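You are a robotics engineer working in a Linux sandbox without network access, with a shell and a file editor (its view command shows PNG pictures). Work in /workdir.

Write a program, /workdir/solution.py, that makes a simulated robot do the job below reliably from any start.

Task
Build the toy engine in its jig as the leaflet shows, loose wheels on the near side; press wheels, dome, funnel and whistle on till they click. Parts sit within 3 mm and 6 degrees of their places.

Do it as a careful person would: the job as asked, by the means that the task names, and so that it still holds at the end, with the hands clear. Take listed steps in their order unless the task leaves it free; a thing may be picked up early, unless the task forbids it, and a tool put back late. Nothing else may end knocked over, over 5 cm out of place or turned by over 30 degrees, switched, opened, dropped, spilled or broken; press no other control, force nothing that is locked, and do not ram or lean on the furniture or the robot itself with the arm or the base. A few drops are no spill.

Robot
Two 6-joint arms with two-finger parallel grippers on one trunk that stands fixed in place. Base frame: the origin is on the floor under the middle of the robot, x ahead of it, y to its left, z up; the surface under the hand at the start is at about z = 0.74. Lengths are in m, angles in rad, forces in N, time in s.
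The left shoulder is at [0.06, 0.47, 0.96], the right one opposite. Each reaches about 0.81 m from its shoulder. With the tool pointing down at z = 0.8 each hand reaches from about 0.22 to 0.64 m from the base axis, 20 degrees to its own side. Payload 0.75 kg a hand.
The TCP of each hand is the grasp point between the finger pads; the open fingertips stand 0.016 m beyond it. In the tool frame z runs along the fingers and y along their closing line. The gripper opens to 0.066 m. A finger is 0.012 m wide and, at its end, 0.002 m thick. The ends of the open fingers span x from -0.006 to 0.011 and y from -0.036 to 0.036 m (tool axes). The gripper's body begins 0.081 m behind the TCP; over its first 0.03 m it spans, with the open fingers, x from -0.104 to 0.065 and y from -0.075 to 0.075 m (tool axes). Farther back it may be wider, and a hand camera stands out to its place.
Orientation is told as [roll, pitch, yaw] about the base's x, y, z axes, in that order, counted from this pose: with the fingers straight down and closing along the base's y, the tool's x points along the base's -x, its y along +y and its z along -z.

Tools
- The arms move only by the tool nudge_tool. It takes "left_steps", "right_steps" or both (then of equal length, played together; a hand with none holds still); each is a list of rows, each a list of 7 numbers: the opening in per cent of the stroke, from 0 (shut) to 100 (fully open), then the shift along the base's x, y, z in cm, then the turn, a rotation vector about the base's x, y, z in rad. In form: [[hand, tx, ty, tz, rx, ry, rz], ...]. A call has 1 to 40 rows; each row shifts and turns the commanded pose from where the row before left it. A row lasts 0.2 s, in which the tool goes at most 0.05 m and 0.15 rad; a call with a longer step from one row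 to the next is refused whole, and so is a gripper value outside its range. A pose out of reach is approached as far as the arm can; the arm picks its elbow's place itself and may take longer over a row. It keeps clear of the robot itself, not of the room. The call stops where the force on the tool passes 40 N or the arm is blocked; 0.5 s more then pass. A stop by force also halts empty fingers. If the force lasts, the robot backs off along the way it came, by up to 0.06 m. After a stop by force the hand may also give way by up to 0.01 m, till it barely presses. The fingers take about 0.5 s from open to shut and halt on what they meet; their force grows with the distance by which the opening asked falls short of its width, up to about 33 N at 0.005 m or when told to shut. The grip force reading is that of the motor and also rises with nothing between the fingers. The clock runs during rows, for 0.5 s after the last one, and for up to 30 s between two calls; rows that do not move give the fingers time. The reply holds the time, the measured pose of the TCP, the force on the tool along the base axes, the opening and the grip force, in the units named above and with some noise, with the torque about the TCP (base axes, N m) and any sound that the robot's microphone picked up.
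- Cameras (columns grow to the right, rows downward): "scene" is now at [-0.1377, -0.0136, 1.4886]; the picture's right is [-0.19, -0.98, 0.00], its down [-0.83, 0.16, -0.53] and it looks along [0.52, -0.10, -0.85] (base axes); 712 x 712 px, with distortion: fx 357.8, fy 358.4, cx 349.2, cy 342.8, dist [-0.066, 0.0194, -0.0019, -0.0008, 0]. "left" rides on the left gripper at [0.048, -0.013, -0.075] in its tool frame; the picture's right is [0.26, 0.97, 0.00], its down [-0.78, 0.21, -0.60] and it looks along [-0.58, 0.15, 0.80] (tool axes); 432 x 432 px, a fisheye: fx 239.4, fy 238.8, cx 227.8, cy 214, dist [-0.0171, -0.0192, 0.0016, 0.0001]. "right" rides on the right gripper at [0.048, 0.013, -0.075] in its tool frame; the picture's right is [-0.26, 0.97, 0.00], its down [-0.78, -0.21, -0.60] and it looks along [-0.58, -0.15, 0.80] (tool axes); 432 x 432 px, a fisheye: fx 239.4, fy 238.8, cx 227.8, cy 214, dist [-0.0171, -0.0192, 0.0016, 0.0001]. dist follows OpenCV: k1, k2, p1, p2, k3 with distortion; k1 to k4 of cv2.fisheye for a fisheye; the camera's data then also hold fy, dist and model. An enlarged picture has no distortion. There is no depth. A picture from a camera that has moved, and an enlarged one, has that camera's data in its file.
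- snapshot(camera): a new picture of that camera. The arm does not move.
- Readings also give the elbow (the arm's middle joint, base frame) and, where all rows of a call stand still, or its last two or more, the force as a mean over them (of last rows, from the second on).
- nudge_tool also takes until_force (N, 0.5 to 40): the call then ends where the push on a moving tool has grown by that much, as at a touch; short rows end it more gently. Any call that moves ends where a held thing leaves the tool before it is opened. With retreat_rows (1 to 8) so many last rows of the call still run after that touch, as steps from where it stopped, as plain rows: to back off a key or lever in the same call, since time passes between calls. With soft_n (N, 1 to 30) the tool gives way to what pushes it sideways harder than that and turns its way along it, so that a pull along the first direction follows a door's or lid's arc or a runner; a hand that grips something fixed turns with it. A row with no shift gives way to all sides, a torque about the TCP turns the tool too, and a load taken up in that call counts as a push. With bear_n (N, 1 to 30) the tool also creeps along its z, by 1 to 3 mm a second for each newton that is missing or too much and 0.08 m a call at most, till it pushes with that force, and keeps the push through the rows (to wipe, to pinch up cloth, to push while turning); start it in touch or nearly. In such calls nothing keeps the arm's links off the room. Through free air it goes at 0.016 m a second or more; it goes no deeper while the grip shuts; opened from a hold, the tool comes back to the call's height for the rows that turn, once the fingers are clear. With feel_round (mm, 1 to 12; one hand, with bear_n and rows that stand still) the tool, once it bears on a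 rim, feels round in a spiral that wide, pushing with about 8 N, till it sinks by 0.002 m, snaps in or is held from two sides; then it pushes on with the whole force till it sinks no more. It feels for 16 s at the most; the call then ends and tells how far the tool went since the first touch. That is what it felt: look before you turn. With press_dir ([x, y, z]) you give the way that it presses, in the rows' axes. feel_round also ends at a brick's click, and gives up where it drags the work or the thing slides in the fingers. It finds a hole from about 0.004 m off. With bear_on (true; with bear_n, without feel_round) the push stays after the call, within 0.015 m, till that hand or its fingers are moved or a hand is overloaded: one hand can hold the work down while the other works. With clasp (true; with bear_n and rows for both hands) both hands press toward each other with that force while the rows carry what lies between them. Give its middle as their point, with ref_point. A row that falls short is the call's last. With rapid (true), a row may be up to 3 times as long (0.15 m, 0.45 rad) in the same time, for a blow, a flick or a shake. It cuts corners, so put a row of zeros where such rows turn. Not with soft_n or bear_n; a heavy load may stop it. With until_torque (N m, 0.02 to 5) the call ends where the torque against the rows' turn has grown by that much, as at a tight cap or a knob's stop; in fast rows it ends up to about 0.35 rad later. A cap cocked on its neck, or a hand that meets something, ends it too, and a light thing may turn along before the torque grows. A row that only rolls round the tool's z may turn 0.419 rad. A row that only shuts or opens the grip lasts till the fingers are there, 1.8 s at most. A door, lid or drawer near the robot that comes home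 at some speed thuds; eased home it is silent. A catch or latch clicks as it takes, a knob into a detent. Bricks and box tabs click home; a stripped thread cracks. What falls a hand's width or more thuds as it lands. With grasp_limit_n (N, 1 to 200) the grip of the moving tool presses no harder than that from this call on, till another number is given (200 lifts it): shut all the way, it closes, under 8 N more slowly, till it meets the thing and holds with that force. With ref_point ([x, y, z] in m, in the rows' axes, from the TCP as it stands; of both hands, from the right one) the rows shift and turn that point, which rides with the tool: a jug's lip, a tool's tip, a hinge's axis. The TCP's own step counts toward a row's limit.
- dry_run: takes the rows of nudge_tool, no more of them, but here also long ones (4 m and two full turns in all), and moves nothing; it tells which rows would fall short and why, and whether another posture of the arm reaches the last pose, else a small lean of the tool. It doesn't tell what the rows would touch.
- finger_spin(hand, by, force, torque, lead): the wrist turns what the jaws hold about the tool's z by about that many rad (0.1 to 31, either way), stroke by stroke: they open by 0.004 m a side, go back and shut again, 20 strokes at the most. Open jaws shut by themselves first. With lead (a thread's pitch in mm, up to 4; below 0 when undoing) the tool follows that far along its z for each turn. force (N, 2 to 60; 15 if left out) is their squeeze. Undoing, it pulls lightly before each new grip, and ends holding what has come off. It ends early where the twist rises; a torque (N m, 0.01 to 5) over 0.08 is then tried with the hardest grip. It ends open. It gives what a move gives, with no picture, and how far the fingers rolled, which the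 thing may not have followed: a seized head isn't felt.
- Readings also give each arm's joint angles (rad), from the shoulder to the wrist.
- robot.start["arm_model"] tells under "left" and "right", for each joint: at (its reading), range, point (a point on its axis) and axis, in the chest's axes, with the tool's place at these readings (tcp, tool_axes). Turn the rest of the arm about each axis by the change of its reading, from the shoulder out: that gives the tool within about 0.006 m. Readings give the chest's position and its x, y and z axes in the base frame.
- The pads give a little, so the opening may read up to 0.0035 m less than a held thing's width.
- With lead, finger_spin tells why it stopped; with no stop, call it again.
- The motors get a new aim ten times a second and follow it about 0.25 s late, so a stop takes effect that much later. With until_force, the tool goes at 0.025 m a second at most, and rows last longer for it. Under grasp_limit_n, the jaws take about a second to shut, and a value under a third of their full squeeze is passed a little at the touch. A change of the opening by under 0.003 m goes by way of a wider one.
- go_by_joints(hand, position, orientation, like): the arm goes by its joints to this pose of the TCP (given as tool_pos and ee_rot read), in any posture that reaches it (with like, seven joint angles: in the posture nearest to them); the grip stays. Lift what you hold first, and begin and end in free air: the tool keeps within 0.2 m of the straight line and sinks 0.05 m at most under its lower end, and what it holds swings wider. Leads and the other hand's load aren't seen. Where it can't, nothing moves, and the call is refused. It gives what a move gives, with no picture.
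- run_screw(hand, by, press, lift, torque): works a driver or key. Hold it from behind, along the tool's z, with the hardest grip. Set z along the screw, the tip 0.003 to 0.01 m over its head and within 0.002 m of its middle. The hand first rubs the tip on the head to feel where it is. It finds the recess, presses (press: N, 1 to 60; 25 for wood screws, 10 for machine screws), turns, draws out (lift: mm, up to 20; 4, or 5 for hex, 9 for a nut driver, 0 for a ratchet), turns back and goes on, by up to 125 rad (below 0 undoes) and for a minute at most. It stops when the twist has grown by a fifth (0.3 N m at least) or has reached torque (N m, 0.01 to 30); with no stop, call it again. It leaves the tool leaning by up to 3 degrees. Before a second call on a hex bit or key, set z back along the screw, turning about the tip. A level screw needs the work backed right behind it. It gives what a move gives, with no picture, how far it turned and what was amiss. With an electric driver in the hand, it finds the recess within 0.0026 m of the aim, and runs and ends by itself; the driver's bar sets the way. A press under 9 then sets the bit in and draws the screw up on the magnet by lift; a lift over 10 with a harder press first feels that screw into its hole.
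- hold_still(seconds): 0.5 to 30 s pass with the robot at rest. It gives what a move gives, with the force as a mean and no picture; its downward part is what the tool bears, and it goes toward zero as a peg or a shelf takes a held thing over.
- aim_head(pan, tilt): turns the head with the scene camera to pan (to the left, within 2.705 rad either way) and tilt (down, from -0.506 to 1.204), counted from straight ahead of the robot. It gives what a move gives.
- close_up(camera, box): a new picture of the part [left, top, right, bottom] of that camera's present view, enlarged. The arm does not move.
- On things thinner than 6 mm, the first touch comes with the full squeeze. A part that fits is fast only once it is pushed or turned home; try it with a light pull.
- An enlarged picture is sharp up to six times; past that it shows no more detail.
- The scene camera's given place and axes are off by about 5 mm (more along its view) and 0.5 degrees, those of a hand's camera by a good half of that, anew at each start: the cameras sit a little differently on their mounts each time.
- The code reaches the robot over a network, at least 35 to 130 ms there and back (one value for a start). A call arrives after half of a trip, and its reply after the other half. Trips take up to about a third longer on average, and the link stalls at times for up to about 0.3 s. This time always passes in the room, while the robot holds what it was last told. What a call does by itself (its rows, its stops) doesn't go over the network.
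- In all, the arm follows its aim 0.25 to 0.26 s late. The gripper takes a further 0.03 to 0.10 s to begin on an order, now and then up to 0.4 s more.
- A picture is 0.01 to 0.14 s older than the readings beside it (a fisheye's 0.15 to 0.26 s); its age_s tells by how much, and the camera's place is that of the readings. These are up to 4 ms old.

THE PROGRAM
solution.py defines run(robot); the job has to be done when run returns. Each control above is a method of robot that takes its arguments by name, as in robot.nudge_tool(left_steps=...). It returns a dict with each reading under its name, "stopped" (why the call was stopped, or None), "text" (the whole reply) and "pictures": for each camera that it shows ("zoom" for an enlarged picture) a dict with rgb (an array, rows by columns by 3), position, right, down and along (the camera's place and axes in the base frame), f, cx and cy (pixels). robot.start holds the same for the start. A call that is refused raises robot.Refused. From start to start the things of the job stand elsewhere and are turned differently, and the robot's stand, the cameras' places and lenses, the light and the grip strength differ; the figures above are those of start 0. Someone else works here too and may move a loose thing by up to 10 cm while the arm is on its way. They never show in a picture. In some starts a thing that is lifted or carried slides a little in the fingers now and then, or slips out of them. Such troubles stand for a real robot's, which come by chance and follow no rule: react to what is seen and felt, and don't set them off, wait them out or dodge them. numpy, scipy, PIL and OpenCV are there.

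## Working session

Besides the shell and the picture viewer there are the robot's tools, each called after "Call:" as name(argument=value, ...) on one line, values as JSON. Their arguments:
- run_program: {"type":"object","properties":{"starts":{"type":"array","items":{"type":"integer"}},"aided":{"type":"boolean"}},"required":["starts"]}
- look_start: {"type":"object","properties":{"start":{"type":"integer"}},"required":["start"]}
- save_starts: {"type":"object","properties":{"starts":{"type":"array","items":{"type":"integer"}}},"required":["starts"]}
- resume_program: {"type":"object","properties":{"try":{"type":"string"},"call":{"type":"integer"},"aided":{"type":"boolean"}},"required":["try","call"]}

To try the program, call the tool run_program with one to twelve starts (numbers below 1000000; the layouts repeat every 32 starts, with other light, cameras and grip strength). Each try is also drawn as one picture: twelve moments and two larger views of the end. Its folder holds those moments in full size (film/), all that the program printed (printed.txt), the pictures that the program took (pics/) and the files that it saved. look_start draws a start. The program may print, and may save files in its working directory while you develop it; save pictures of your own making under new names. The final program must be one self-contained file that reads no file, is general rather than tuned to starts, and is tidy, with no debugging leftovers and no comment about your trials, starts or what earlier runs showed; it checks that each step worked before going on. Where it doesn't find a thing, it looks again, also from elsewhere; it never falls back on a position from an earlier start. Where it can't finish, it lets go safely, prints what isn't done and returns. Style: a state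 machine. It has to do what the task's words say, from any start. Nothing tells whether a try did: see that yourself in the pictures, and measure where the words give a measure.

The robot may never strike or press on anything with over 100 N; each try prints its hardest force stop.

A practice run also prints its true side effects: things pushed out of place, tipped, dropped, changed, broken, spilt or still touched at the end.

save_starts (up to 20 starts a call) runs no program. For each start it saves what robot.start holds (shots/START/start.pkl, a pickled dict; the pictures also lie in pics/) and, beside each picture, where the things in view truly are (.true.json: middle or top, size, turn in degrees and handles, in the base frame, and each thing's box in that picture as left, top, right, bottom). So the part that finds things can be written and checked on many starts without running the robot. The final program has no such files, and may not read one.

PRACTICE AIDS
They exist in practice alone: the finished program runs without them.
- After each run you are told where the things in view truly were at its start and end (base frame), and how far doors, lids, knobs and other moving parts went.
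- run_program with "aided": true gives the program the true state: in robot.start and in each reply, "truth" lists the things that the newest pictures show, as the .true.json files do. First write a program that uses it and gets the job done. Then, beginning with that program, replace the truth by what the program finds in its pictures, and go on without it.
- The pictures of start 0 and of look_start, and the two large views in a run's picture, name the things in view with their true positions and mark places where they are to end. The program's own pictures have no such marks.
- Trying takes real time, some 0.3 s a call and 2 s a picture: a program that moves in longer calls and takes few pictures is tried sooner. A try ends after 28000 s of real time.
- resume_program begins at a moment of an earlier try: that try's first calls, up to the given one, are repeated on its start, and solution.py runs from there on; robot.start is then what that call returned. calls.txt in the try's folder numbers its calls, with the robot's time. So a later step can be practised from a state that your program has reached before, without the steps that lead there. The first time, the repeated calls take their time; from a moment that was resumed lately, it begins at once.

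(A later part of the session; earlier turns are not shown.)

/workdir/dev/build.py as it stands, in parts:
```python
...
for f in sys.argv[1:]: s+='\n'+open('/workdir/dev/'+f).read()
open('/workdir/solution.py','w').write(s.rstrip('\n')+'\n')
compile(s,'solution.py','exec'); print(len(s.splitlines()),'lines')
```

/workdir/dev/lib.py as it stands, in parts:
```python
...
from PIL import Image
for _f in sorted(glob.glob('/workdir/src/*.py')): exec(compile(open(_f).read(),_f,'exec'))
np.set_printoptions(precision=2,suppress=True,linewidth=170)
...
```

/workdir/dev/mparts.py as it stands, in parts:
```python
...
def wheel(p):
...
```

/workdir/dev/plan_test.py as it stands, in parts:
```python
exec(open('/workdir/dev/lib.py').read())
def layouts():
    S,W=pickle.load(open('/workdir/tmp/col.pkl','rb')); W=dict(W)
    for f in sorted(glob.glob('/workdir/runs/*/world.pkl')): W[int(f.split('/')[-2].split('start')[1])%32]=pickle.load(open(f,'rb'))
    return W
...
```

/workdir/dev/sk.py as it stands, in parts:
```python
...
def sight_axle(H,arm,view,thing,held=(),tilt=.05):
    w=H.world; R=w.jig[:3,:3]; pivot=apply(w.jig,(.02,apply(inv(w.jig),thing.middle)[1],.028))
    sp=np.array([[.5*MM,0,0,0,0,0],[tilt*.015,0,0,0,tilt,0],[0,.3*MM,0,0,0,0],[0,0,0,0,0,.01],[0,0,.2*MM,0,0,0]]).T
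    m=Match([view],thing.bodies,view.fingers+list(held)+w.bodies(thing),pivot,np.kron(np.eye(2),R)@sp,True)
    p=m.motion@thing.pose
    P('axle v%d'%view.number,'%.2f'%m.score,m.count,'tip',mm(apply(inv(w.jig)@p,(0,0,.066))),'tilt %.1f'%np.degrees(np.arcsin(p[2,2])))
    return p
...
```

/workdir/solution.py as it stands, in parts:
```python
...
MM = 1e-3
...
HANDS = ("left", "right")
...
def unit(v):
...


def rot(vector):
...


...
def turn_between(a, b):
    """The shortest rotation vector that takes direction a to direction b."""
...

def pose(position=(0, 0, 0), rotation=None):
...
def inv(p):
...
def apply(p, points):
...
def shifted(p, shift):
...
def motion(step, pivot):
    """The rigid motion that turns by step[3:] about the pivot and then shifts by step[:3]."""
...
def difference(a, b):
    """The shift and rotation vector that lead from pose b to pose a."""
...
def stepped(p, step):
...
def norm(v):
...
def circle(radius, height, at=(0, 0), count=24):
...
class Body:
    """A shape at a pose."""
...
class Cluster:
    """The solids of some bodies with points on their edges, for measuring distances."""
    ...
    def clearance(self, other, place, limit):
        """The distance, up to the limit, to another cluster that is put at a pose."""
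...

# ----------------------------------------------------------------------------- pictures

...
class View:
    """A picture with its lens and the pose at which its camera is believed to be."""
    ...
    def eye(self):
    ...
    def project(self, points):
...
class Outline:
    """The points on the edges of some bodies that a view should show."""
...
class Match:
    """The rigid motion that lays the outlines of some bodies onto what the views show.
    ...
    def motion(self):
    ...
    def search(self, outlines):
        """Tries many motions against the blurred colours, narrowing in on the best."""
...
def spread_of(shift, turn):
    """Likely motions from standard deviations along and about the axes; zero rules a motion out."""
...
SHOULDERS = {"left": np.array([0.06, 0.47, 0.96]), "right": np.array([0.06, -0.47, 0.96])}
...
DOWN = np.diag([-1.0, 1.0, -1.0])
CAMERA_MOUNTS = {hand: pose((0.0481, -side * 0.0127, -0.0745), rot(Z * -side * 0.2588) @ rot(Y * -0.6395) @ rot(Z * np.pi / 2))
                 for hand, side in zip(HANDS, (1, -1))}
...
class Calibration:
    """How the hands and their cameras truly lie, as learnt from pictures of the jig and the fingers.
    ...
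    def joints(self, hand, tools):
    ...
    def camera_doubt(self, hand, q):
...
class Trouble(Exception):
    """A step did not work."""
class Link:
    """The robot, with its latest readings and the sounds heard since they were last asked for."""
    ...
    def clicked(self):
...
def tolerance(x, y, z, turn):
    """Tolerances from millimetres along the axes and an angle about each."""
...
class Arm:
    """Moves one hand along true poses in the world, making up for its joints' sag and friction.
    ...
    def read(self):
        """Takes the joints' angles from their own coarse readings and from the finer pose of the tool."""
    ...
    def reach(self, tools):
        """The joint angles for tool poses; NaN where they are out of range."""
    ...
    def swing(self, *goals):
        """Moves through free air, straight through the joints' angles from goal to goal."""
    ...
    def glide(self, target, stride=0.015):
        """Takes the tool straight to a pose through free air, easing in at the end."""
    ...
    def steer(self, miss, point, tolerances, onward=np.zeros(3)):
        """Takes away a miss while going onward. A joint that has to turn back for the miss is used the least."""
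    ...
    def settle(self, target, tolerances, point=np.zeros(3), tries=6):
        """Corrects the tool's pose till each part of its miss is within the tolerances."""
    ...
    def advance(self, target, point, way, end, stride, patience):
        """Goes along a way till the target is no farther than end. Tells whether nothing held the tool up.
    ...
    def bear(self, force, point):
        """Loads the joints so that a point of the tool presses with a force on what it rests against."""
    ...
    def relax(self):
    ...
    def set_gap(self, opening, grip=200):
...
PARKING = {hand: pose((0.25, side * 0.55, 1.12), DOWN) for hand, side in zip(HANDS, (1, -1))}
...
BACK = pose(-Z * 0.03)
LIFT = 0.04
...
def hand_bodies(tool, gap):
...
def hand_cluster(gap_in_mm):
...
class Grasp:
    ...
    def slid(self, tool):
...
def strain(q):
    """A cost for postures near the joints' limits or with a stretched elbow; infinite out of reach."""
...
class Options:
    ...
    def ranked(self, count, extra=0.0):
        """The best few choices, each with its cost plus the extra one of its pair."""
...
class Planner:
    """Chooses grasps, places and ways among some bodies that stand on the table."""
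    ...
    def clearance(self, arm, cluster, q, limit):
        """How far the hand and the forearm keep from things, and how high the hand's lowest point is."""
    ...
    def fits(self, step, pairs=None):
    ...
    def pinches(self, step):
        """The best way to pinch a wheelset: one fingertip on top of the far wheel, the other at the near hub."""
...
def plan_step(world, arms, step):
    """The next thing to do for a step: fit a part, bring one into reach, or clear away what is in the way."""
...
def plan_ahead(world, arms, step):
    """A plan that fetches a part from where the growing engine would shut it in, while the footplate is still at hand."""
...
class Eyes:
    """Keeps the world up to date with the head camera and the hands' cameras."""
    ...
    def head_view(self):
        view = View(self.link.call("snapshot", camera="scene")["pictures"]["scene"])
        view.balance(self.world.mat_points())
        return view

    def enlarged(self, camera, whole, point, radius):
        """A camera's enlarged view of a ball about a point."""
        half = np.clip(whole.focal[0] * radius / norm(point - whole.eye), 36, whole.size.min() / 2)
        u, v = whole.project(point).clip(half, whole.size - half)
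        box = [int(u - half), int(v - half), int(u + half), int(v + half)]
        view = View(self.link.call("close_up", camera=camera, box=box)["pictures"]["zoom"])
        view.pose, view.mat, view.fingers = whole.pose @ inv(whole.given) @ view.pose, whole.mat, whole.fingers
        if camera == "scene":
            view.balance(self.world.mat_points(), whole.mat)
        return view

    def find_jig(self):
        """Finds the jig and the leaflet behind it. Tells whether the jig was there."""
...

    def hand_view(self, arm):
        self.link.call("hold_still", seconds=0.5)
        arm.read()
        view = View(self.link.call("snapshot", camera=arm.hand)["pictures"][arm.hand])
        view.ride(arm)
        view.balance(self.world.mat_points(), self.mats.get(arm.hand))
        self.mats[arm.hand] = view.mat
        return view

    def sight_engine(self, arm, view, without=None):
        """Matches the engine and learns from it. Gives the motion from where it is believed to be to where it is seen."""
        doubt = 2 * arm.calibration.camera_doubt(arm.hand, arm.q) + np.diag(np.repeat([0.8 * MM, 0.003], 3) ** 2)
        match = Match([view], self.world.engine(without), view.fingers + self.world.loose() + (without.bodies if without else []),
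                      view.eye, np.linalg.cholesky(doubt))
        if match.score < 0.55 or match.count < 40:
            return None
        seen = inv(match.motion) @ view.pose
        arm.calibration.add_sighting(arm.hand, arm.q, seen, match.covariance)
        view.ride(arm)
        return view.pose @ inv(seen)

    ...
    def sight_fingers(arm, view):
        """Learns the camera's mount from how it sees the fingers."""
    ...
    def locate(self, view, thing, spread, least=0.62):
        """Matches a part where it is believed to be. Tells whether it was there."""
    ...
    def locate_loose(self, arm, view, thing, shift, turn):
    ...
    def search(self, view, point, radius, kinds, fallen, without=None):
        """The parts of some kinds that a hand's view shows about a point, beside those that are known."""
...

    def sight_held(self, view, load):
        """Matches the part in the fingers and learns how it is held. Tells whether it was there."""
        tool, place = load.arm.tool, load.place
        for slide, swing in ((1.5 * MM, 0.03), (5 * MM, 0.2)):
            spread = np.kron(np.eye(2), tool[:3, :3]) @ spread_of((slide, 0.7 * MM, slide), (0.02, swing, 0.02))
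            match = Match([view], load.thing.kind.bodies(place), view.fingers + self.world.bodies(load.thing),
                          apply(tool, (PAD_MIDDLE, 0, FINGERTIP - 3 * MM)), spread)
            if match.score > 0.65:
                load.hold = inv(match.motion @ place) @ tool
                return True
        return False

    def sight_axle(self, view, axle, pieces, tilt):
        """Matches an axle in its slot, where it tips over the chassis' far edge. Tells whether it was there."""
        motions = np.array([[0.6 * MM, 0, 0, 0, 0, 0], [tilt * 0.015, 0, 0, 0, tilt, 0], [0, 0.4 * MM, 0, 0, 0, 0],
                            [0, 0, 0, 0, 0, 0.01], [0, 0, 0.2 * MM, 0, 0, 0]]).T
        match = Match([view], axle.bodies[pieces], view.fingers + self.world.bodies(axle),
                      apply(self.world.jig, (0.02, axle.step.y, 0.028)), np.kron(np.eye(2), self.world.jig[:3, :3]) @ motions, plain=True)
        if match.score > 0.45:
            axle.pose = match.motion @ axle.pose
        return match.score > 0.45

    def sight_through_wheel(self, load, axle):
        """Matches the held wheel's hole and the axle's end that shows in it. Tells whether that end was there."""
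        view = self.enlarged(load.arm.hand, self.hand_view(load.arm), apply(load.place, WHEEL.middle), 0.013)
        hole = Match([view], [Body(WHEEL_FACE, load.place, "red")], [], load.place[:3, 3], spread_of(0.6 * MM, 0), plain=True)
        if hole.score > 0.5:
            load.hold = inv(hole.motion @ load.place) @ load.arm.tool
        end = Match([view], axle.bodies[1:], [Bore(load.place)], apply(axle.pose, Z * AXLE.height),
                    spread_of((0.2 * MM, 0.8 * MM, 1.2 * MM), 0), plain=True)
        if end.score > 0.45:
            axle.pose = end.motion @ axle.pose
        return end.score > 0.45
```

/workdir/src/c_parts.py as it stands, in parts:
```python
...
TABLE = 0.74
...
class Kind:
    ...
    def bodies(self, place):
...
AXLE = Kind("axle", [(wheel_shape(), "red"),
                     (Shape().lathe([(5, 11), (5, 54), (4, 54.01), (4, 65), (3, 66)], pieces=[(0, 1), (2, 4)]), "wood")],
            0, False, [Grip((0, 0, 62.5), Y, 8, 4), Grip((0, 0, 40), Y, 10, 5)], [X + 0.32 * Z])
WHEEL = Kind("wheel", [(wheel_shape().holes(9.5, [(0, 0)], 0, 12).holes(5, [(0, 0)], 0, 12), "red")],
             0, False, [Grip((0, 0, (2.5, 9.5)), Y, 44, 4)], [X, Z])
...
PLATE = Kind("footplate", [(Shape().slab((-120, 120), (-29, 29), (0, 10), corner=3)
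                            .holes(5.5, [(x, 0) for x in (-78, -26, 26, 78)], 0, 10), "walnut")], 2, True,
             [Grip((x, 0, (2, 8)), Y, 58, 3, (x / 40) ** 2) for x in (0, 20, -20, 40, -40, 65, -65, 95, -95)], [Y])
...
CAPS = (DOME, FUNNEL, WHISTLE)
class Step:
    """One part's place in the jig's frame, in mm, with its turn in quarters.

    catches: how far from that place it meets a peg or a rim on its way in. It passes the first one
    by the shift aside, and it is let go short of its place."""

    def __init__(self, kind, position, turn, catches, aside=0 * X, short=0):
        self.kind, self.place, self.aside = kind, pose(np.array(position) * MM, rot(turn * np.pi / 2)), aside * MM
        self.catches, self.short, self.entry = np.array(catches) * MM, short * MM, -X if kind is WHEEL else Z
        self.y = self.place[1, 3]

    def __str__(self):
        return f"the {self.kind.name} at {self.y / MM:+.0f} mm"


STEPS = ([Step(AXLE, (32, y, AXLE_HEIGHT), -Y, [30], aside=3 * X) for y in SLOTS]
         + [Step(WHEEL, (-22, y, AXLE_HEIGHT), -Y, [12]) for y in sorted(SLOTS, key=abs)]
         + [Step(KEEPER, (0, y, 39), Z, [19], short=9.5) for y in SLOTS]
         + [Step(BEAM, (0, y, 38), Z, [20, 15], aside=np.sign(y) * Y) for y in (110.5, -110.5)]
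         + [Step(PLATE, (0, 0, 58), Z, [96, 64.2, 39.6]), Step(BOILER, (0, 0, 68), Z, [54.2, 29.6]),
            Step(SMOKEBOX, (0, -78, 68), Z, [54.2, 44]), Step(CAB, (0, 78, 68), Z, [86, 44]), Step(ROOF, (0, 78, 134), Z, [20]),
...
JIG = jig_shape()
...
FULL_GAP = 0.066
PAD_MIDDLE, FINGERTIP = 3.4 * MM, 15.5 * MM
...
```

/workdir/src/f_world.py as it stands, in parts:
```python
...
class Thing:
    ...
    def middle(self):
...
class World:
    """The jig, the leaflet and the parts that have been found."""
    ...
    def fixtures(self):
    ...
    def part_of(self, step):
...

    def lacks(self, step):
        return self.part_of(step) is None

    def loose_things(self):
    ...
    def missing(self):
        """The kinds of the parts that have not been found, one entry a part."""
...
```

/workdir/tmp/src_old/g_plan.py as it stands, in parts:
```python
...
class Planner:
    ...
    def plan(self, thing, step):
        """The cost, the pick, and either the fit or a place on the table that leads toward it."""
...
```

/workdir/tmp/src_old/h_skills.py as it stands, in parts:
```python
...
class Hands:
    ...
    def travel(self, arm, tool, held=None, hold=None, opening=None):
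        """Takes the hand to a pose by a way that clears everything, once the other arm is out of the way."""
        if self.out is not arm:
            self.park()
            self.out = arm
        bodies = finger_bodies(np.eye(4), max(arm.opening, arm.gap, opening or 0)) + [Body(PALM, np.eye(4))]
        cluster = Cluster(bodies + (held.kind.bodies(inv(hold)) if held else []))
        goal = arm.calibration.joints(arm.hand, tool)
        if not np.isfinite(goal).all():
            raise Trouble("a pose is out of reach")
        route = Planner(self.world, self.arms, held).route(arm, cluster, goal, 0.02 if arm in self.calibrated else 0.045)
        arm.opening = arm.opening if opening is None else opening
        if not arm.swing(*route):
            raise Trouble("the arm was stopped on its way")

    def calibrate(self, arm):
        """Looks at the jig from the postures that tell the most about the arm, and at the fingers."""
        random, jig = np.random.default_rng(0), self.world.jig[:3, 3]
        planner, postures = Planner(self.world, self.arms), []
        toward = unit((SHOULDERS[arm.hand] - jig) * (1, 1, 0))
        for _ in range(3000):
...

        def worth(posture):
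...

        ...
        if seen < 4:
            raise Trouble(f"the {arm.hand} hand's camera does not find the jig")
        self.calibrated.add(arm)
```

```bash
cd /workdir && python3 - <<'EOF'
p='src/c_parts.py'; s=open(p).read()
s=s.replace("-Y, [30], aside=3 * X) for","-Y, [47, 11], aside=3 * X) for").replace("aside=np.sign(y) * Y) for","aside=0.8 * np.sign(y) * Y) for")
s=s.replace('''It passes the first one
    by the shift aside, and it is let go short of its place."""''','''It keeps aside
    by so much on that way, and it is let go short of its place."""''')
open(p,'w').write(s)
EOF
cat > src/i_hands.py <<'EOF'
# ----------------------------------------------------------------------------- handling

PADS = np.array([PAD_MIDDLE, 0, FINGERTIP])
RETRY_OFFSETS = np.array([(0, 0, 0), (0, 0, 0), (0, 1.3, 0.012), (0, -1.3, -0.012), (1.3, 0, -0.012), (-1.3, 0, 0.012)]) * (MM, MM, 1)


class Load:
    """A part in the fingers; hold is where the hand is in the part's frame."""

    def __init__(self, arm, thing, grasp, hold):
        self.arm, self.thing, self.grasp, self.hold = arm, thing, grasp, hold

    @property
    def place(self):
        return self.arm.tool @ inv(self.hold)

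    @property
    def firm(self):
        return -5 * MM < self.arm.gap - self.grasp.width < 3 * MM


class Hands:
    """What the arms can do with the parts. One arm works at a time, while the other is parked."""

    def __init__(self, link, eyes, arms, world):
        self.link, self.eyes, self.arms, self.world = link, eyes, arms, world
        self.calibrated, self.out, self.load, self.way_out = set(), None, None, None

    def along(self, vector):
        """A vector of the jig's frame in the world."""
        return self.world.jig[:3, :3] @ vector

    def park(self):
        if self.out:
            self.travel(self.out, PARKING[self.out.hand])
            self.out = None

    def travel(self, arm, tool, opening=None):
        """Takes the hand to a pose by a way that clears everything, once the other arm is out of the way."""
        if self.out is not arm:
            self.park()
            self.out = arm
        goal = arm.calibration.joints(arm.hand, tool)
        if not np.isfinite(goal).all():
            raise Trouble(f"a pose is out of the {arm.hand} arm's reach")
        load = self.load.thing.kind.bodies(inv(self.load.hold)) if self.load else []
        cluster = Cluster(hand_bodies(np.eye(4), max(arm.opening, arm.gap, opening or 0)) + load)
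        planner = Planner(self.world, self.arms, self.world.bodies(self.load and self.load.thing))
        route = planner.route(arm, cluster, goal, 0.02 if arm in self.calibrated else 0.045)
        arm.opening, self.way_out = opening or arm.opening, None
        arm.swing(*route)

    def outlooks(self, arm, point, count):
        """Postures, well above everything, in which the hand's camera looks at a point."""
        random, planner, postures = np.random.default_rng(0), Planner(self.world, self.arms, self.world.bodies()), []
        toward = unit((SHOULDERS[arm.hand] - point) * (1, 1, 0))
        for _ in range(20 * count):
            place = point + toward * random.uniform(0, 0.3) + random.uniform((-0.1, -0.1, 0.12), (0.1, 0.1, 0.26))
            tool = pose(place, rot(np.r_[random.normal(0, 0.45, 2), 0]) @ rot(Z * random.uniform(-np.pi, np.pi)) @ DOWN)
            camera, q = tool @ CAMERA_MOUNTS[arm.hand], arm.reach(tool)
            if strain(q) < 2 and camera[:3, 2] @ unit(point + Z * 0.04 - camera[:3, 3]) > 0.88 and len(postures) < count:
                room, height = planner.clearance(arm, hand_cluster(66), q, 0.05)
                postures += [(q, tool, point - camera[:3, 3])] if room >= 0.05 and height > 0.11 else []
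        return postures

    def calibrate(self, arm):
        """Looks at the jig from the postures that tell the most about the arm, and at the fingers."""
        def worth(k):
            distance = norm(postures[k][2])
            noise = np.repeat([distance ** 2 * 0.01, distance * 0.008], 3) ** 2
            return np.linalg.slogdet(arm.calibration.camera_doubt(arm.hand, postures[k][0]) / noise + np.eye(6))[1]

        postures, seen = self.outlooks(arm, self.world.jig[:3, 3], 150), 0
        for gap in [FULL_GAP, 0.02, 0.04] * 4:
            if seen < 7 and postures:
                self.travel(arm, postures.pop(max(range(len(postures)), key=worth))[1], opening=gap)
                view = self.eyes.hand_view(arm)
                seen += self.eyes.sight_engine(arm, view) is not None
                self.eyes.sight_fingers(arm, view)
        if seen < 4:
            raise Trouble(f"the {arm.hand} hand's camera does not find the jig")
        self.calibrated.add(arm)

    def sweep(self, fallen):
        """Looks over the table with the hands' cameras till all parts are found, first where the head cannot see."""
        jig = self.world.jig[:3, 3]
        for places in ([(-0.2, 0.12), (-0.2, 0.38)], [(0.1, 0.08), (0.12, 0.38), (-0.05, 0.3)]):
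            for (arm, side), (x, y) in itertools.product(zip(self.arms, (1, -1)), places):
                point = jig + (x, side * y, 0)
                if self.world.missing() and (postures := self.outlooks(arm, point, 60)):
                    self.travel(arm, min(postures, key=lambda posture: unit(posture[2])[2])[1], opening=FULL_GAP)
                    self.world.things += self.eyes.search(self.eyes.hand_view(arm), point, 0.2, self.world.missing(), fallen)

    def grasp(self, thing, choice):
        """Closes the fingers on a part. Tells whether it still lay where the choice was made for."""
        arm, grasp, turn = choice.arm, choice.grasp, inv(thing.pose) @ choice.place
        self.travel(arm, shifted(choice.tool @ BACK, Z * 0.025), opening=grasp.opening)
        for doubt, back in ((3 * MM, 0.022), (1 * MM, 0.004)):
            view = self.eyes.hand_view(arm)
            if not self.eyes.locate_loose(arm, view, thing, doubt, 12 * doubt):
                found = self.eyes.search(view, thing.middle, 0.14, [thing.kind], not thing.upright, without=thing)
                if not found:
                    raise Trouble(f"the {thing.kind.name} is not where it was")
                thing.pose = found[0].pose
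                self.withdraw()
                return False
            target = thing.pose @ turn @ grasp.tool
            self.way_out = target @ BACK
            arm.glide(target @ pose(-Z * back))
        arm.settle(target @ pose(-Z * back), tolerance(1.5, 1.5, 1.5, 0.03), PADS)
        arm.settle(target, tolerance(1, 1, 0.8, 0.03), PADS)
        arm.set_gap(0)
        off, closing = difference(inv(thing.pose @ turn) @ arm.tool, grasp.tool), grasp.tool[:3, 1]
        hold = stepped(grasp.tool, np.r_[off[:3] - closing * (off[:3] @ closing), closing * (off[3:] @ closing)])
        load = Load(arm, thing, grasp, hold)
        if not load.firm:
            arm.set_gap(grasp.opening)
            raise Trouble(f"the fingers did not close squarely on the {thing.kind.name}")
        self.load, self.way_out = load, shifted(arm.tool, Z * LIFT)
        return True

    def withdraw(self):
        """Takes the hand out of the narrow place where it is, if it is in one."""
        if self.way_out is not None:
            target, self.way_out = self.way_out, None
            self.out.glide(target)

    def let_go(self):
        arm, release = self.load.arm, self.load.grasp.release
        arm.relax()
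        self.load.thing.pose = self.load.place
        self.load, self.way_out = None, arm.tool @ BACK
        arm.set_gap(release)
        self.withdraw()

    def look(self, seat=np.eye(4)):
        """Sees how the part is held. Gives its seat on the engine, as the same picture shows it."""
        load, view = self.load, self.eyes.hand_view(self.load.arm)
        load.thing.pose = load.place
        fix = self.eyes.sight_engine(load.arm, view)
        if not (load.firm and self.eyes.sight_held(view, load)):
            raise Trouble(f"the {load.thing.kind.name} is not in the fingers as it was")
        return view, seat if fix is None else fix @ seat

    def set_down(self, choice):
        load, arm = self.load, self.load.arm
        self.travel(arm, pose(Z * 0.03) @ choice.place @ load.hold)
        self.eyes.sight_held(self.eyes.hand_view(arm), load)
        target = choice.place @ load.hold
        self.way_out = shifted(target, Z * LIFT)
        arm.glide(shifted(target, Z * 7 * MM))
        arm.advance(target, PADS, -Z, -1.5 * MM, 2.5 * MM, 1.5 * MM)
        self.let_go()
        load.thing.pose, load.thing.relays = choice.place, load.thing.relays + 1
        if not self.eyes.locate_loose(arm, self.eyes.hand_view(arm), load.thing, 3 * MM, 0.2):
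            raise Trouble(f"the {load.thing.kind.name} does not lie as it was set down")

    def rake(self, plan):
        """Slides the footplate out against a part and back."""
        arm = self.load.arm
        start = self.way_out = shifted(arm.tool, Z * 3 * MM)
        plan.raked.relays += 1
        arm.glide(start)
        arm.glide(shifted(start, plan.put.tool[:3, 3] - plan.pick.tool[:3, 3]), 0.007)
        arm.glide(start, 0.012)
        arm.advance(start, PADS, -Z, -4 * MM, 2 * MM, 1.5 * MM)
        self.let_go()

    def hover(self, step, choice, offset):
        """Brings the part to an offset from its place. Gives that place, in a turn that suits how it is now held."""
        load = self.load
        for _ in range(3):
            place = pose(-Z * step.short) @ choice.place
            self.travel(load.arm, pose(self.along(offset)) @ place @ load.hold)
            view, _ = self.look()
            if (np.abs(difference(load.hold, choice.grasp.tool)) < tolerance(2, 2, 2, 0.04)).all():
                break
            planner = Planner(self.world, [load.arm], self.world.bodies(load.thing))
            choices = planner.fits(step, [(load.arm, load.grasp.slid(load.hold))]).ranked(1)
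            if not choices:
                raise Trouble(f"the {step.kind.name} has slid too far in the fingers")
            choice = choices[0]
            if norm(difference(pose(-Z * step.short) @ choice.place, place)) < 0.01:
                break
        return view, place

    def fit(self, step, choice):
        """Lowers the part onto the engine, searching a little if it lands on a rim. A cap is then pressed home."""
        load, arm = self.load, self.load.arm
        _, place = self.hover(step, choice, step.aside + Z * (step.catches[0] + 0.012))
        self.way_out, middle = arm.tool, apply(self.world.jig, (0, step.y, step.place[2, 3]))
        self.link.clicked()
        for x, y, turn in RETRY_OFFSETS:
            arm.glide(pose(self.along(step.aside) + Z * (step.catches[0] + 0.005)) @ place @ load.hold)
            seat = motion(np.r_[self.along(step.aside) + (x, y, 0), 0, 0, turn], middle) @ self.look(place)[1]
            if self.lower(step, seat @ load.hold, apply(inv(place @ load.hold), middle)):
                break
            arm.relax()
        else:
            raise Trouble(f"{step} does not go in")
        if step.kind in CAPS:
            load.thing.clicked = self.press(arm, apply(inv(load.hold), load.thing.kind.middle))
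        self.let_go()
        load.thing.pose, load.thing.step = place, step

    def lower(self, step, target, point):
        """Goes down past each catch in short strides, and takes over where it guides the part. Tells whether it got there."""
        arm = self.load.arm
        arm.settle(shifted(target, Z * (step.catches[0] + 0.003)), tolerance(0.4, 0.4, 1.5, 0.006), point)
        for catch in step.catches:
            if not (arm.advance(target, point, -Z, catch + 3 * MM, 8 * MM, 8 * MM)
                    and arm.advance(target, point, -Z, max(catch - 4.5 * MM, step.short), 2 * MM, 3.5 * MM)):
                return False
            target = shifted(target, -arm.miss(target, point)[:3] * (1, 1, 0))
        if not arm.advance(target, point, -Z, max(3 * MM, step.short), 8 * MM, 8 * MM):
            return step.kind in CAPS
        if step.kind is AXLE:
            arm.advance(shifted(target, Z * 2 * MM), point, self.along(-X), -6 * MM, 2 * MM, 1.5 * MM)
            target = shifted(target, -arm.miss(target, point)[:3] * (1, 0, 0))
        arm.advance(target, point, -Z, step.short or -1.5 * MM, 1.5 * MM, 1.2 * MM)
        return True

    def press(self, arm, point):
        for force in (5, 9, 14, 20):
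            arm.bear(-Z * force, point)
            if self.link.clicked():
                return True
        return False

    def thread(self, step, choice):
        """Slides the wheel onto its axle, which is watched through the wheel's hole."""
        load, arm, axle = self.load, self.load.arm, self.world.axle_of(step)
        view, place = self.hover(step, choice, np.array([-0.025, 0, 0.042]))
        if not self.eyes.sight_axle(self.eyes.enlarged(arm.hand, view, apply(axle.pose, Z * 0.06), 0.016), axle, slice(1, 2), 0.04):
            raise Trouble(f"{axle.step} does not show")

        def before_end(distance):
            turn = rot(turn_between(place[:3, 2], axle.pose[:3, 2]))
            return pose(apply(axle.pose, Z * (AXLE.height + distance)), turn @ place[:3, :3]) @ load.hold

        self.way_out, fine = before_end(0.018), tolerance(0.6, 0.2, 0.2, 0.005)
        arm.glide(before_end(0.014))
        arm.settle(before_end(0.009), tolerance(2, 1, 1, 0.015), inv(load.hold)[:3, 3], tries=4)
        for _ in range(14):
            if not self.eyes.sight_through_wheel(load, axle):
                raise Trouble(f"{axle.step} does not show through the wheel")
            point = inv(load.hold)[:3, 3]
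            miss = arm.miss(before_end(0), point)[:3]
            left = -miss @ axle.pose[:3, 2]
            if left < -3 * MM:
                break
            aligned = norm(miss + axle.pose[:3, 2] * left) < 0.8 * MM
            onward = min(4 * MM, left - 1.5 * MM) if left > 2.5 * MM else 2 * MM * aligned
            arm.steer(arm.miss(before_end(left - onward), point), point, fine)
        else:
            raise Trouble(f"{step} does not go onto its axle")
        start, end = arm.tool, pose(self.along(np.array([-2, 0, 0.5]) * MM)) @ place @ load.hold
        for share in (0.25, 0.5, 0.75, 1):
            arm.steer(arm.miss(stepped(start, difference(end, start) * share), point), point, fine)
        self.let_go()
        load.thing.step, axle.pose = step, self.world.jig @ axle.step.place

    def pinch(self, wheel, bearing, grip):
        """Presses a wheel onto its axle: one fingertip bears on the far wheel's tread while the other closes on the hub."""
        world, axle = self.world, self.world.axle_of(wheel.step)
        others = [body for thing in world.things if thing not in (wheel, axle) for body in thing.bodies]
        choice = Planner(world, self.arms, world.fixtures() + [Body(JIG, world.jig)] + others).pinches(wheel.step)
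        if not choice:
            raise Trouble(f"no hand can get at {wheel.step} to press it")
        arm, outward, tip = choice.arm, choice.place[:3, 2], inv(choice.grasp.tool)[:3, 3]
        self.travel(arm, shifted(choice.tool, outward * 0.025), opening=FULL_GAP)
        self.way_out = arm.tool
        arm.glide(shifted(choice.tool, outward * 0.007))
        view = self.eyes.hand_view(arm)
        self.eyes.sight_engine(arm, view)
        if not self.eyes.locate(view, wheel, spread_of((2 * MM, 0.4 * MM, 0.4 * MM), 0), 0.5):
            raise Trouble(f"{wheel.step} does not show")
        hub = apply(inv(world.jig) @ wheel.pose, Z * WHEEL.height)[0]
        target = shifted(choice.tool, self.along(X * (hub + 0.0357)))
        arm.settle(shifted(target, outward * 3 * MM), tolerance(0.5, 1, 1, 0.01), tip)
        arm.settle(shifted(target, outward * 0.5 * MM), tolerance(0.4, 0.8, 0.5, 0.01), tip)
        self.link.clicked()
        for force in (3, 7, bearing):
            arm.bear(-outward * force - self.along(X) * 0.1 * force, tip)
        arm.set_gap(arm.gap - 5.5 * MM, grip)
        arm.relax()
        arm.set_gap(FULL_GAP)
        self.withdraw()
        wheel.clicked = self.link.clicked()

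    def inspect(self, thing):
        """Checks, with the hand that has just let go, that a part sits in its place."""
        arm, step = self.out, thing.step
        view = self.eyes.hand_view(arm)
        self.eyes.sight_engine(arm, view, without=thing)
        if thing.kind is AXLE:
            seen = self.eyes.sight_axle(view, thing, slice(2), 0.05)
        else:
            seen = self.eyes.locate(view, thing, spread_of(1.5 * MM, (0, 0, 0 if thing.kind.round else 0.02)), 0.5)
        off = thing.middle - apply(self.world.jig @ step.place, thing.kind.middle)
        if not seen or norm(off) > (5 * MM if thing.kind in (AXLE, WHEEL) else 3 * MM):
            raise Trouble(f"{step} does not sit in its place")


EOF
cat > src/j_job.py <<'EOF'
# ----------------------------------------------------------------------------- the job

class Job:
    """The state machine: each state does one thing, checks it, and returns the next state."""

    SETBACKS_A_STEP = 8

    def __init__(self, robot):
        self.link, self.world = Link(robot), World()
        calibration = Calibration(np.array([0.48, 0, TABLE + 0.04]))
        self.arms = [Arm(self.link, hand, calibration) for hand in HANDS]
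        self.eyes = Eyes(self.link, self.world)
        self.hands = Hands(self.link, self.eyes, self.arms, self.world)
        self.plan, self.setbacks = None, Counter()

    @property
    def step(self):
        return next(filter(self.world.lacks, STEPS), None)

    def unpressed(self):
        return [thing for thing in self.world.things if thing.step and thing.kind in (WHEEL, *CAPS) and not thing.clicked]

    def run(self, state):
        while state:
            try:
                state = state()
            except Trouble as trouble:
                print(f"Setback: {trouble}.")
                self.setbacks[self.step] += 1
                state = self.recover if self.setbacks[self.step] <= self.SETBACKS_A_STEP else self.give_up

    def start(self):
        for arm in self.arms:
            arm.swing(arm.reach(PARKING[arm.hand]))
        if not self.eyes.find_jig():
            return self.give_up
        self.eyes.survey(fallen=False)
        return self.calibrate

    def calibrate(self):
        for arm in self.arms[::-1]:
            if arm not in self.hands.calibrated:
                self.hands.calibrate(arm)
        self.hands.sweep(fallen=False)
        return self.choose

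    def choose(self):
        step = self.step
        if self.unpressed() and not any(map(self.world.lacks, STEPS[:6])):
            return self.press
        if step is None:
            return self.finish
        self.plan = (plan_ahead(self.world, self.arms, step) if step is STEPS[0] or step.kind is PLATE else None) or plan_step(self.world, self.arms, step)
        if not self.plan:
            raise Trouble(f"there is no way to fit {step}")
        return self.pick

    def pick(self):
        if not self.hands.grasp(self.plan.thing, self.plan.pick):
            return self.choose
        if self.plan.raked:
            return self.rake
        self.hands.withdraw()
        return self.fit if self.plan.step else self.set_down

    def set_down(self):
        self.hands.set_down(self.plan.put)
        return self.choose

    def rake(self):
        self.hands.rake(self.plan)
        return self.survey

    def fit(self):
        (self.hands.thread if self.plan.step.kind is WHEEL else self.hands.fit)(self.plan.step, self.plan.put)
        return self.inspect

    def inspect(self):
        self.hands.inspect(self.plan.thing)
        return self.choose

    def press(self):
        thing = self.unpressed()[0]
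        self.hands.pinch(thing, 12, 9)
        if not thing.clicked:
            raise Trouble(f"{thing.step} did not click")
        return self.choose

    def survey(self):
        self.hands.park()
        self.eyes.survey(fallen=True)
        self.hands.sweep(fallen=True)
        return self.choose

    def recover(self):
        self.hands.withdraw()
        return self.survey

    def finish(self):
        self.hands.park()
        print("The engine is built.")

    def give_up(self):
        print("Not done.")


def run(robot):
    job = Job(robot)
    job.run(job.start)
EOF
python3 - <<'EOF'
p='/workdir/src/f_world.py'; s=open(p).read()
s=s.replace('''    def lacks(self, step):''','''    def axle_of(self, wheel_step):
        return self.part_of(next(step for step in STEPS if step.kind is AXLE and step.y == wheel_step.y))

    def lacks(self, step):''')
open(p,'w').write(s)
EOF
cat > dev/dbg.py <<'EOF'

import pickle,time,sys,traceback,os,io
from PIL import Image
np.set_printoptions(precision=2,suppress=True,linewidth=200)
_out=open('o.txt','w'); _n=[0]; _J=[None]; _calls=[0]; _t0=time.time()
def P(*a): print('%4.0f'%(_J[0].link.readings.get('clock',0) if _J[0] else 0),*a,file=_out,flush=True)
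def mm(v): return np.round(np.asarray(v)*1e3,1)
_vi=View.__init__
def _view(self,p): _vi(self,p); self.rgb=np.asarray(p['rgb']); self.picture=p; _n[0]+=1; self.number=_n[0]
View.__init__=_view
_mi=Match.__init__; _last=[None]
def _match(self,views,bodies,hiders,pivot,spread,plain=False):
    _mi(self,views,bodies,hiders,pivot,spread,plain); v=views[0]; _last[0]=self
    if v.fingers:
        o=Outline(v,bodies,hiders,self.motion); v.drawn=getattr(v,'drawn',[])+[(v.project(apply(self.motion,o.points)),o.rim,self.score)]
        s=648/v.rgb.shape[1]; im=cv2.resize(v.rgb,None,fx=s,fy=s,interpolation=cv2.INTER_CUBIC)
        for k,(uv,rim,sc) in enumerate(v.drawn[-4:]):
            col=[(0,255,0),(255,0,255),(0,255,255),(255,255,0)][k%4]
            for u,w in uv: cv2.circle(im,(int(((u+.5)*s-.5)*16),int(((w+.5)*s-.5)*16)),11,col,-1,cv2.LINE_AA,4)
            cv2.putText(im,'%.2f'%sc,(5,60+20*k),0,.6,col,2)
        Image.fromarray(im).save('v%03d.jpg'%v.number,quality=85)
Match.__init__=_match
def wrapm(cls,name,after):
    f=getattr(cls,name)
    def g(self,*a,**k):
        pre=after.__defaults__[0](self,*a,**k) if after.__defaults__ else None
        r=f(self,*a,**k); after(self,r,a,k,*([pre] if after.__defaults__ else [])); return r
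    setattr(cls,name,g)
def sc(): m=_last[0]; return 'v%d %.2f/%d'%(m.views[0].number,m.score,m.count)
def _hv(self,v,a,k):
    w=self.world; arm=a[0]
    pickle.dump(dict(picture=v.picture,pose=v.pose,mat=v.mat,tool=arm.tool,gap=arm.gap,hand=arm.hand,jig=w.jig,leaflet=w.leaflet,hold=_J[0].hands.load and (w.things.index(_J[0].hands.load.thing),_J[0].hands.load.hold),
        things=[(t.kind.name,t.pose,t.step and STEPS.index(t.step)) for t in w.things]),open('v%03d.pkl'%v.number,'wb'))
if os.environ.get('KEEP',globals().get('KEEP')): wrapm(Eyes,'hand_view',_hv)
wrapm(Eyes,'sight_engine',lambda s,r,a,k: P('  engine',sc(),'none' if r is None else mm(apply(r,s.world.jig[:3,3]+Z*.07)-s.world.jig[:3,3]-Z*.07)))
wrapm(Eyes,'locate',lambda s,r,a,k,pre=lambda s,v,t,*a:t.pose: P('  locate',a[1].kind.name,sc(),r,mm(difference(a[1].pose,pre))))
wrapm(Eyes,'sight_held',lambda s,r,a,k,pre=lambda s,v,l:l.hold: P('  held',sc(),r,mm(difference(inv(a[1].hold),inv(pre))),'gap',mm(a[1].arm.gap)))
wrapm(Eyes,'sight_axle',lambda s,r,a,k: P('  axle',sc(),r,'tip',mm(apply(inv(s.world.jig)@a[1].pose,Z*.066)),'tilt %.1f'%np.degrees(np.arcsin(a[1].pose[2,2]))))
wrapm(Eyes,'sight_through_wheel',lambda s,r,a,k: P('  bore',sc(),r,'tip in wheel',mm(apply(inv(a[0].place)@a[1].pose,Z*.066)),'in jig',mm(apply(inv(s.world.jig)@a[1].pose,Z*.066))))
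wrapm(Eyes,'search',lambda s,r,a,k: P('  search v%d'%a[0].number,[(t.kind.name,mm(t.middle).round()) for t in r]))
wrapm(Eyes,'survey',lambda s,r,a,k: (P('  survey missing',[x.name for x in s.world.missing()],'fallen',[(t.kind.name,mm(t.middle).round()) for t in s.world.loose_things() if not t.upright]),
   os.path.exists('world.pkl') or pickle.dump((s.world.jig,s.world.leaflet,[(t.kind.name,t.pose) for t in s.world.things]),open('world.pkl','wb'))))
wrapm(Arm,'advance',lambda s,r,a,k,pre=lambda *a:_calls[0]: _calls[0]>pre and P('  adv',r,'n',_calls[0]-pre,'end',mm(a[3]),'miss',mm(s.miss(a[0],a[1])),'lag',mm(s.tool[:3,3]-s.calibration.tool(s.hand,s.goal)[:3,3])))
wrapm(Arm,'settle',lambda s,r,a,k,pre=lambda *a,**k:_calls[0]: P('  settle n',_calls[0]-pre,mm(s.miss(a[0],a[2]))))
wrapm(Arm,'bear',lambda s,r,a,k,pre=lambda s,f,p:apply(s.tool,p): norm(a[0])>0 and P('  bear',a[0],'moved',mm(apply(s.tool,a[1])-pre),'F',s.link.readings[s.hand+'_force']))
wrapm(Arm,'set_gap',lambda s,r,a,k: P('  gap',mm(a[0]),'->',mm(s.gap)))
_lc=Link.call
def _call(self,control,**a):
    try: r=_lc(self,control,**a)
    finally: _calls[0]+=1
    extra=[l for l in r['text'].splitlines() if not l.startswith(('clock','left_','right_','chest','head','left joints allow','right joints allow'))]
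    if control not in ('snapshot','close_up') and extra: P('  #%d'%_calls[0],control,' | '.join(extra)[:260])
    return r
Link.call=_call
_shared={}
def _refs():
    d={('kind',k.name):k for k in {s.kind for s in STEPS}}; d.update({('step',i):s for i,s in enumerate(STEPS)}); return d
class _Pk(pickle.Pickler):
    def persistent_id(s,o):
        if o is s.robot: return 'robot'
        if isinstance(o,Kind): return ('kind',o.name)
        if isinstance(o,Step): return ('step',STEPS.index(o))
        if isinstance(o,type) and globals().get(o.__name__) is o and o.__module__==Job.__module__: return ('class',o.__name__)
def save(job,state):
    keep={k:job.link.readings.pop(k) for k in ('pictures','truth','arm_model') if k in job.link.readings}
    with open('s%04d.pkl'%_calls[0],'wb') as f: p=_Pk(f); p.robot=job.link.robot; p.dump((job,state,_calls[0],_n[0]))
    job.link.readings.update(keep)
def restore(robot,path):
    u=type('U',(pickle.Unpickler,),dict(persistent_load=lambda s,k: robot if k=='robot' else globals()[k[1]] if k[0]=='class' else _refs()[tuple(k)]))(open(path,'rb'))
    job,state,_calls[0],_n[0]=u.load(); job.link.readings.update(robot.start); _J[0]=job; return job,state
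def lean(c): return round(np.degrees(np.arccos(-c.tool[2,2])))
def true(job,name='',near=None):
    t=job.link.readings.get('truth',[]); t=t.get('things',[]) if isinstance(t,dict) else t
    return [(x['name'][-8:],x['centre'],x.get('tilt'),x.get('yaw')) for x in t if name in x['name'] and (near is None or norm(np.array(x['centre'])-near)<.05)]
STOP=[lambda job,name:False]; HALT=[False]
class Halt(Exception): pass
def _state(name):
    f=getattr(Job,name)
    def g(self):
        _J[0]=self
        if name in ('choose','fit','press','recover','pick'): save(self,name)
        if STOP[0](self,name) or HALT[0] and name=='recover': raise Halt()
        P(name.upper(),'call',_calls[0],'real %.0f'%(time.time()-_t0)) if name!='choose' else 0
        t=time.time()
        try: r=f(self)
        except Trouble as e: P('TROUBLE',e); raise
        if name=='choose' and r==self.pick:
            p=self.plan; P(f'PLAN s{_calls[0]} [{self.step}] {p.thing.kind.name} at {mm(p.thing.middle[:2]).round()} {p.pick.arm.hand} lean {lean(p.pick)}>{lean(p.put)} w {mm(p.pick.grasp.width)} cost {p.pick.cost:.1f}+{p.put.cost:.1f}','FIT' if p.step else 'RAKE' if p.raked else f'to {mm(p.put.place[:2,3]).round()}','%.0fs'%(time.time()-t))
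        return r
    setattr(Job,name,g)
for _s in [k for k,v in vars(Job).items() if callable(v) and v.__code__.co_argcount==1 and k not in('unpressed','unfinished')]: _state(_s)
RESUME=[None]
def run(robot):
    try:
        if RESUME[0]: job,state=restore(robot,RESUME[0]); state=getattr(job,state)
        else: job=Job(robot); state=job.start
        job.run(state)
    except Halt: P('HALT')
    except Exception: P(traceback.format_exc()); print('CRASH')
    P('END calls',_calls[0],'views',_n[0],'real %.0f'%(time.time()-_t0),'cpu %.0f'%time.process_time())
EOF
cat > dev/mk.py <<'EOF'
"""mk.py [halt] [keep] [stop=N] [resume=run/call] [x=file]"""
import sys,glob
a=dict((x.split('=',1)+[''])[:2] for x in sys.argv[1:])
s=''.join(open(f).read() for f in sorted(glob.glob('/workdir/src/*.py')))
if 'clean' not in a:
    s+='\nKEEP=%r\n'%('keep' in a)+open('/workdir/dev/dbg.py').read()
    if 'halt' in a: s+='HALT[0]=True\n'
    if 'stop' in a: s+=f'STOP[0]=lambda job,name: name=="choose" and job.step is not None and STEPS.index(job.step)>={a["stop"]} and not job.unpressed()\n'
    if 'resume' in a: r,c=a['resume'].split('/'); s+=f'RESUME[0]="/workdir/runs/{r}/s{int(c):04d}.pkl"\n'
    if 'x' in a: s+=open('/workdir/dev/'+a['x']).read()
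open('/workdir/solution.py','w').write(s.rstrip('\n')+'\n'); compile(s,'solution.py','exec'); print(len(s.splitlines()),'lines')
EOF
python3 dev/mk.py halt keep && Q=1 python3 dev/plan_test.py 5
```

```text
2290 lines
{'axle': 48, 'wheel': 32, 'keeper': 126, 'buffer beam': 84, 'footplate': 131, 'boiler': 283, 'smokebox': 84, 'cab': 64, 'roof': 32, 'dome': 32, 'funnel': 54, 'whistle': 32} 1.6s
5 [0.42 0.06] 13s rel 1 ahead 0 clear 0 
```

Call:
run_program(starts=[5,11], aided=true)

```text
start 5: the program ran to its end; ended at 350 s after 235 calls; force stops 0; side effects: en wheel2 is still touched; picture: runs/031_start5/film.png
truly, at the start (base frame, m): wheeled axle middle [0.278, 0.414, 0.773], turned -28.0 degrees; walnut keeper middle [0.596, 0.196, 0.749], turned 84.0 degrees; wheeled axle middle [0.232, 0.303, 0.773], turned -97.0 degrees; walnut keeper middle [0.347, 0.292, 0.749], turned 25.0 degrees; wheeled axle middle [0.498, 0.184, 0.773], turned 42.0 degrees; walnut keeper middle [0.247, 0.163, 0.749], turned -153.0 degrees; yellow buffer beam middle [0.595, 0.28, 0.75], turned 6.0 degrees; yellow buffer beam middle [0.255, 0.096, 0.75], turned -30.0 degrees; walnut footplate middle [0.34, 0.071, 0.745], turned -83.0 degrees; green boiler middle [0.58, -0.105, 0.762], turned -90.0 degrees; black smokebox middle [0.313, -0.252, 0.762], turned -66.0 degrees; blue cab middle [0.429, -0.333, 0.773], turned -97.0 degrees; white cab roof middle [0.565, 0.077, 0.745], turned 39.0 degrees; loose red wheel middle [0.422, 0.281, 0.746], turned -44.0 degrees; loose red wheel middle [0.397, 0.362, 0.746], turned 59.0 degrees; loose red wheel middle [0.257, 0.495, 0.746], turned 179.0 degrees
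truly, at the end (base frame, m): wheeled axle middle [0.429, 0.101, 0.774], turned -74.0 degrees; walnut keeper middle [0.596, 0.196, 0.749], turned 84.0 degrees; wheeled axle middle [0.429, 0.049, 0.774], turned -88.0 degrees; walnut keeper middle [0.347, 0.292, 0.749], turned 25.0 degrees; wheeled axle middle [0.429, -0.003, 0.774], turned -74.0 degrees; walnut keeper middle [0.247, 0.163, 0.749], turned -153.0 degrees; yellow buffer beam middle [0.595, 0.28, 0.75], turned 6.0 degrees; yellow buffer beam middle [0.255, 0.096, 0.75], turned -30.0 degrees; walnut footplate middle [0.34, 0.071, 0.745], turned -83.0 degrees; green boiler middle [0.58, -0.105, 0.762], turned -90.0 degrees; black smokebox middle [0.313, -0.252, 0.762], turned -66.0 degrees; blue cab middle [0.429, -0.333, 0.773], turned -97.0 degrees; white cab roof middle [0.565, 0.077, 0.745], turned 39.0 degrees; loose red wheel middle [0.422, 0.281, 0.746], turned -44.0 degrees; loose red wheel middle [0.393, 0.05, 0.777], turned 88.0 degrees; loose red wheel middle [0.257, 0.495, 0.746], turned 179.0 degrees
Setback: the axle at +0 mm does not show through the wheel.

start 11: the program ran to its end; ended at 184 s after 105 calls; force stops 0; side effects: none; picture: runs/031_start11/film.png
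truly, at the start (base frame, m): wheeled axle middle [0.569, 0.152, 0.773], turned -45.0 degrees; walnut keeper middle [0.408, 0.356, 0.749], turned -76.0 degrees; wheeled axle middle [0.51, 0.43, 0.773], turned 5.0 degrees; walnut keeper middle [0.483, 0.221, 0.749], turned 180.0 degrees; wheeled axle middle [0.316, 0.269, 0.773], turned 99.0 degrees; walnut keeper middle [0.568, 0.373, 0.749], turned 158.0 degrees; yellow buffer beam middle [0.314, 0.369, 0.75], turned -167.0 degrees; yellow buffer beam middle [0.28, 0.162, 0.75], turned 108.0 degrees; walnut footplate middle [0.272, -0.005, 0.745], turned -87.0 degrees; green boiler middle [0.625, -0.17, 0.762], turned 119.0 degrees; black smokebox middle [0.577, -0.334, 0.762], turned 72.0 degrees; blue cab middle [0.594, -0.048, 0.773], turned -7.0 degrees; white cab roof middle [0.521, -0.157, 0.745], turned 1.0 degrees; loose red wheel middle [0.398, 0.267, 0.746], turned -104.0 degrees; loose red wheel middle [0.487, 0.3, 0.746], turned -89.0 degrees; loose red wheel middle [0.313, 0.511, 0.746], turned 5.0 degrees
truly, at the end (base frame, m): wheeled axle middle [0.569, 0.152, 0.773], turned -45.0 degrees; walnut keeper middle [0.408, 0.356, 0.749], turned -76.0 degrees; wheeled axle middle [0.51, 0.43, 0.773], turned 5.0 degrees; walnut keeper middle [0.483, 0.221, 0.749], turned 180.0 degrees; wheeled axle middle [0.498, 0.099, 0.773], turned 133.0 degrees; walnut keeper middle [0.568, 0.373, 0.749], turned 158.0 degrees; yellow buffer beam middle [0.314, 0.369, 0.75], turned -167.0 degrees; yellow buffer beam middle [0.28, 0.162, 0.75], turned 108.0 degrees; walnut footplate middle [0.272, -0.005, 0.745], turned -87.0 degrees; green boiler middle [0.625, -0.17, 0.762], turned 119.0 degrees; black smokebox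 middle [0.577, -0.334, 0.762], turned 72.0 degrees; blue cab middle [0.594, -0.048, 0.773], turned -7.0 degrees; white cab roof middle [0.521, -0.157, 0.745], turned 1.0 degrees; loose red wheel middle [0.398, 0.267, 0.746], turned -104.0 degrees; loose red wheel middle [0.487, 0.3, 0.746], turned -89.0 degrees; loose red wheel middle [0.313, 0.511, 0.746], turned 5.0 degrees
Setback: the axle at +52 mm does not sit in its place.
```

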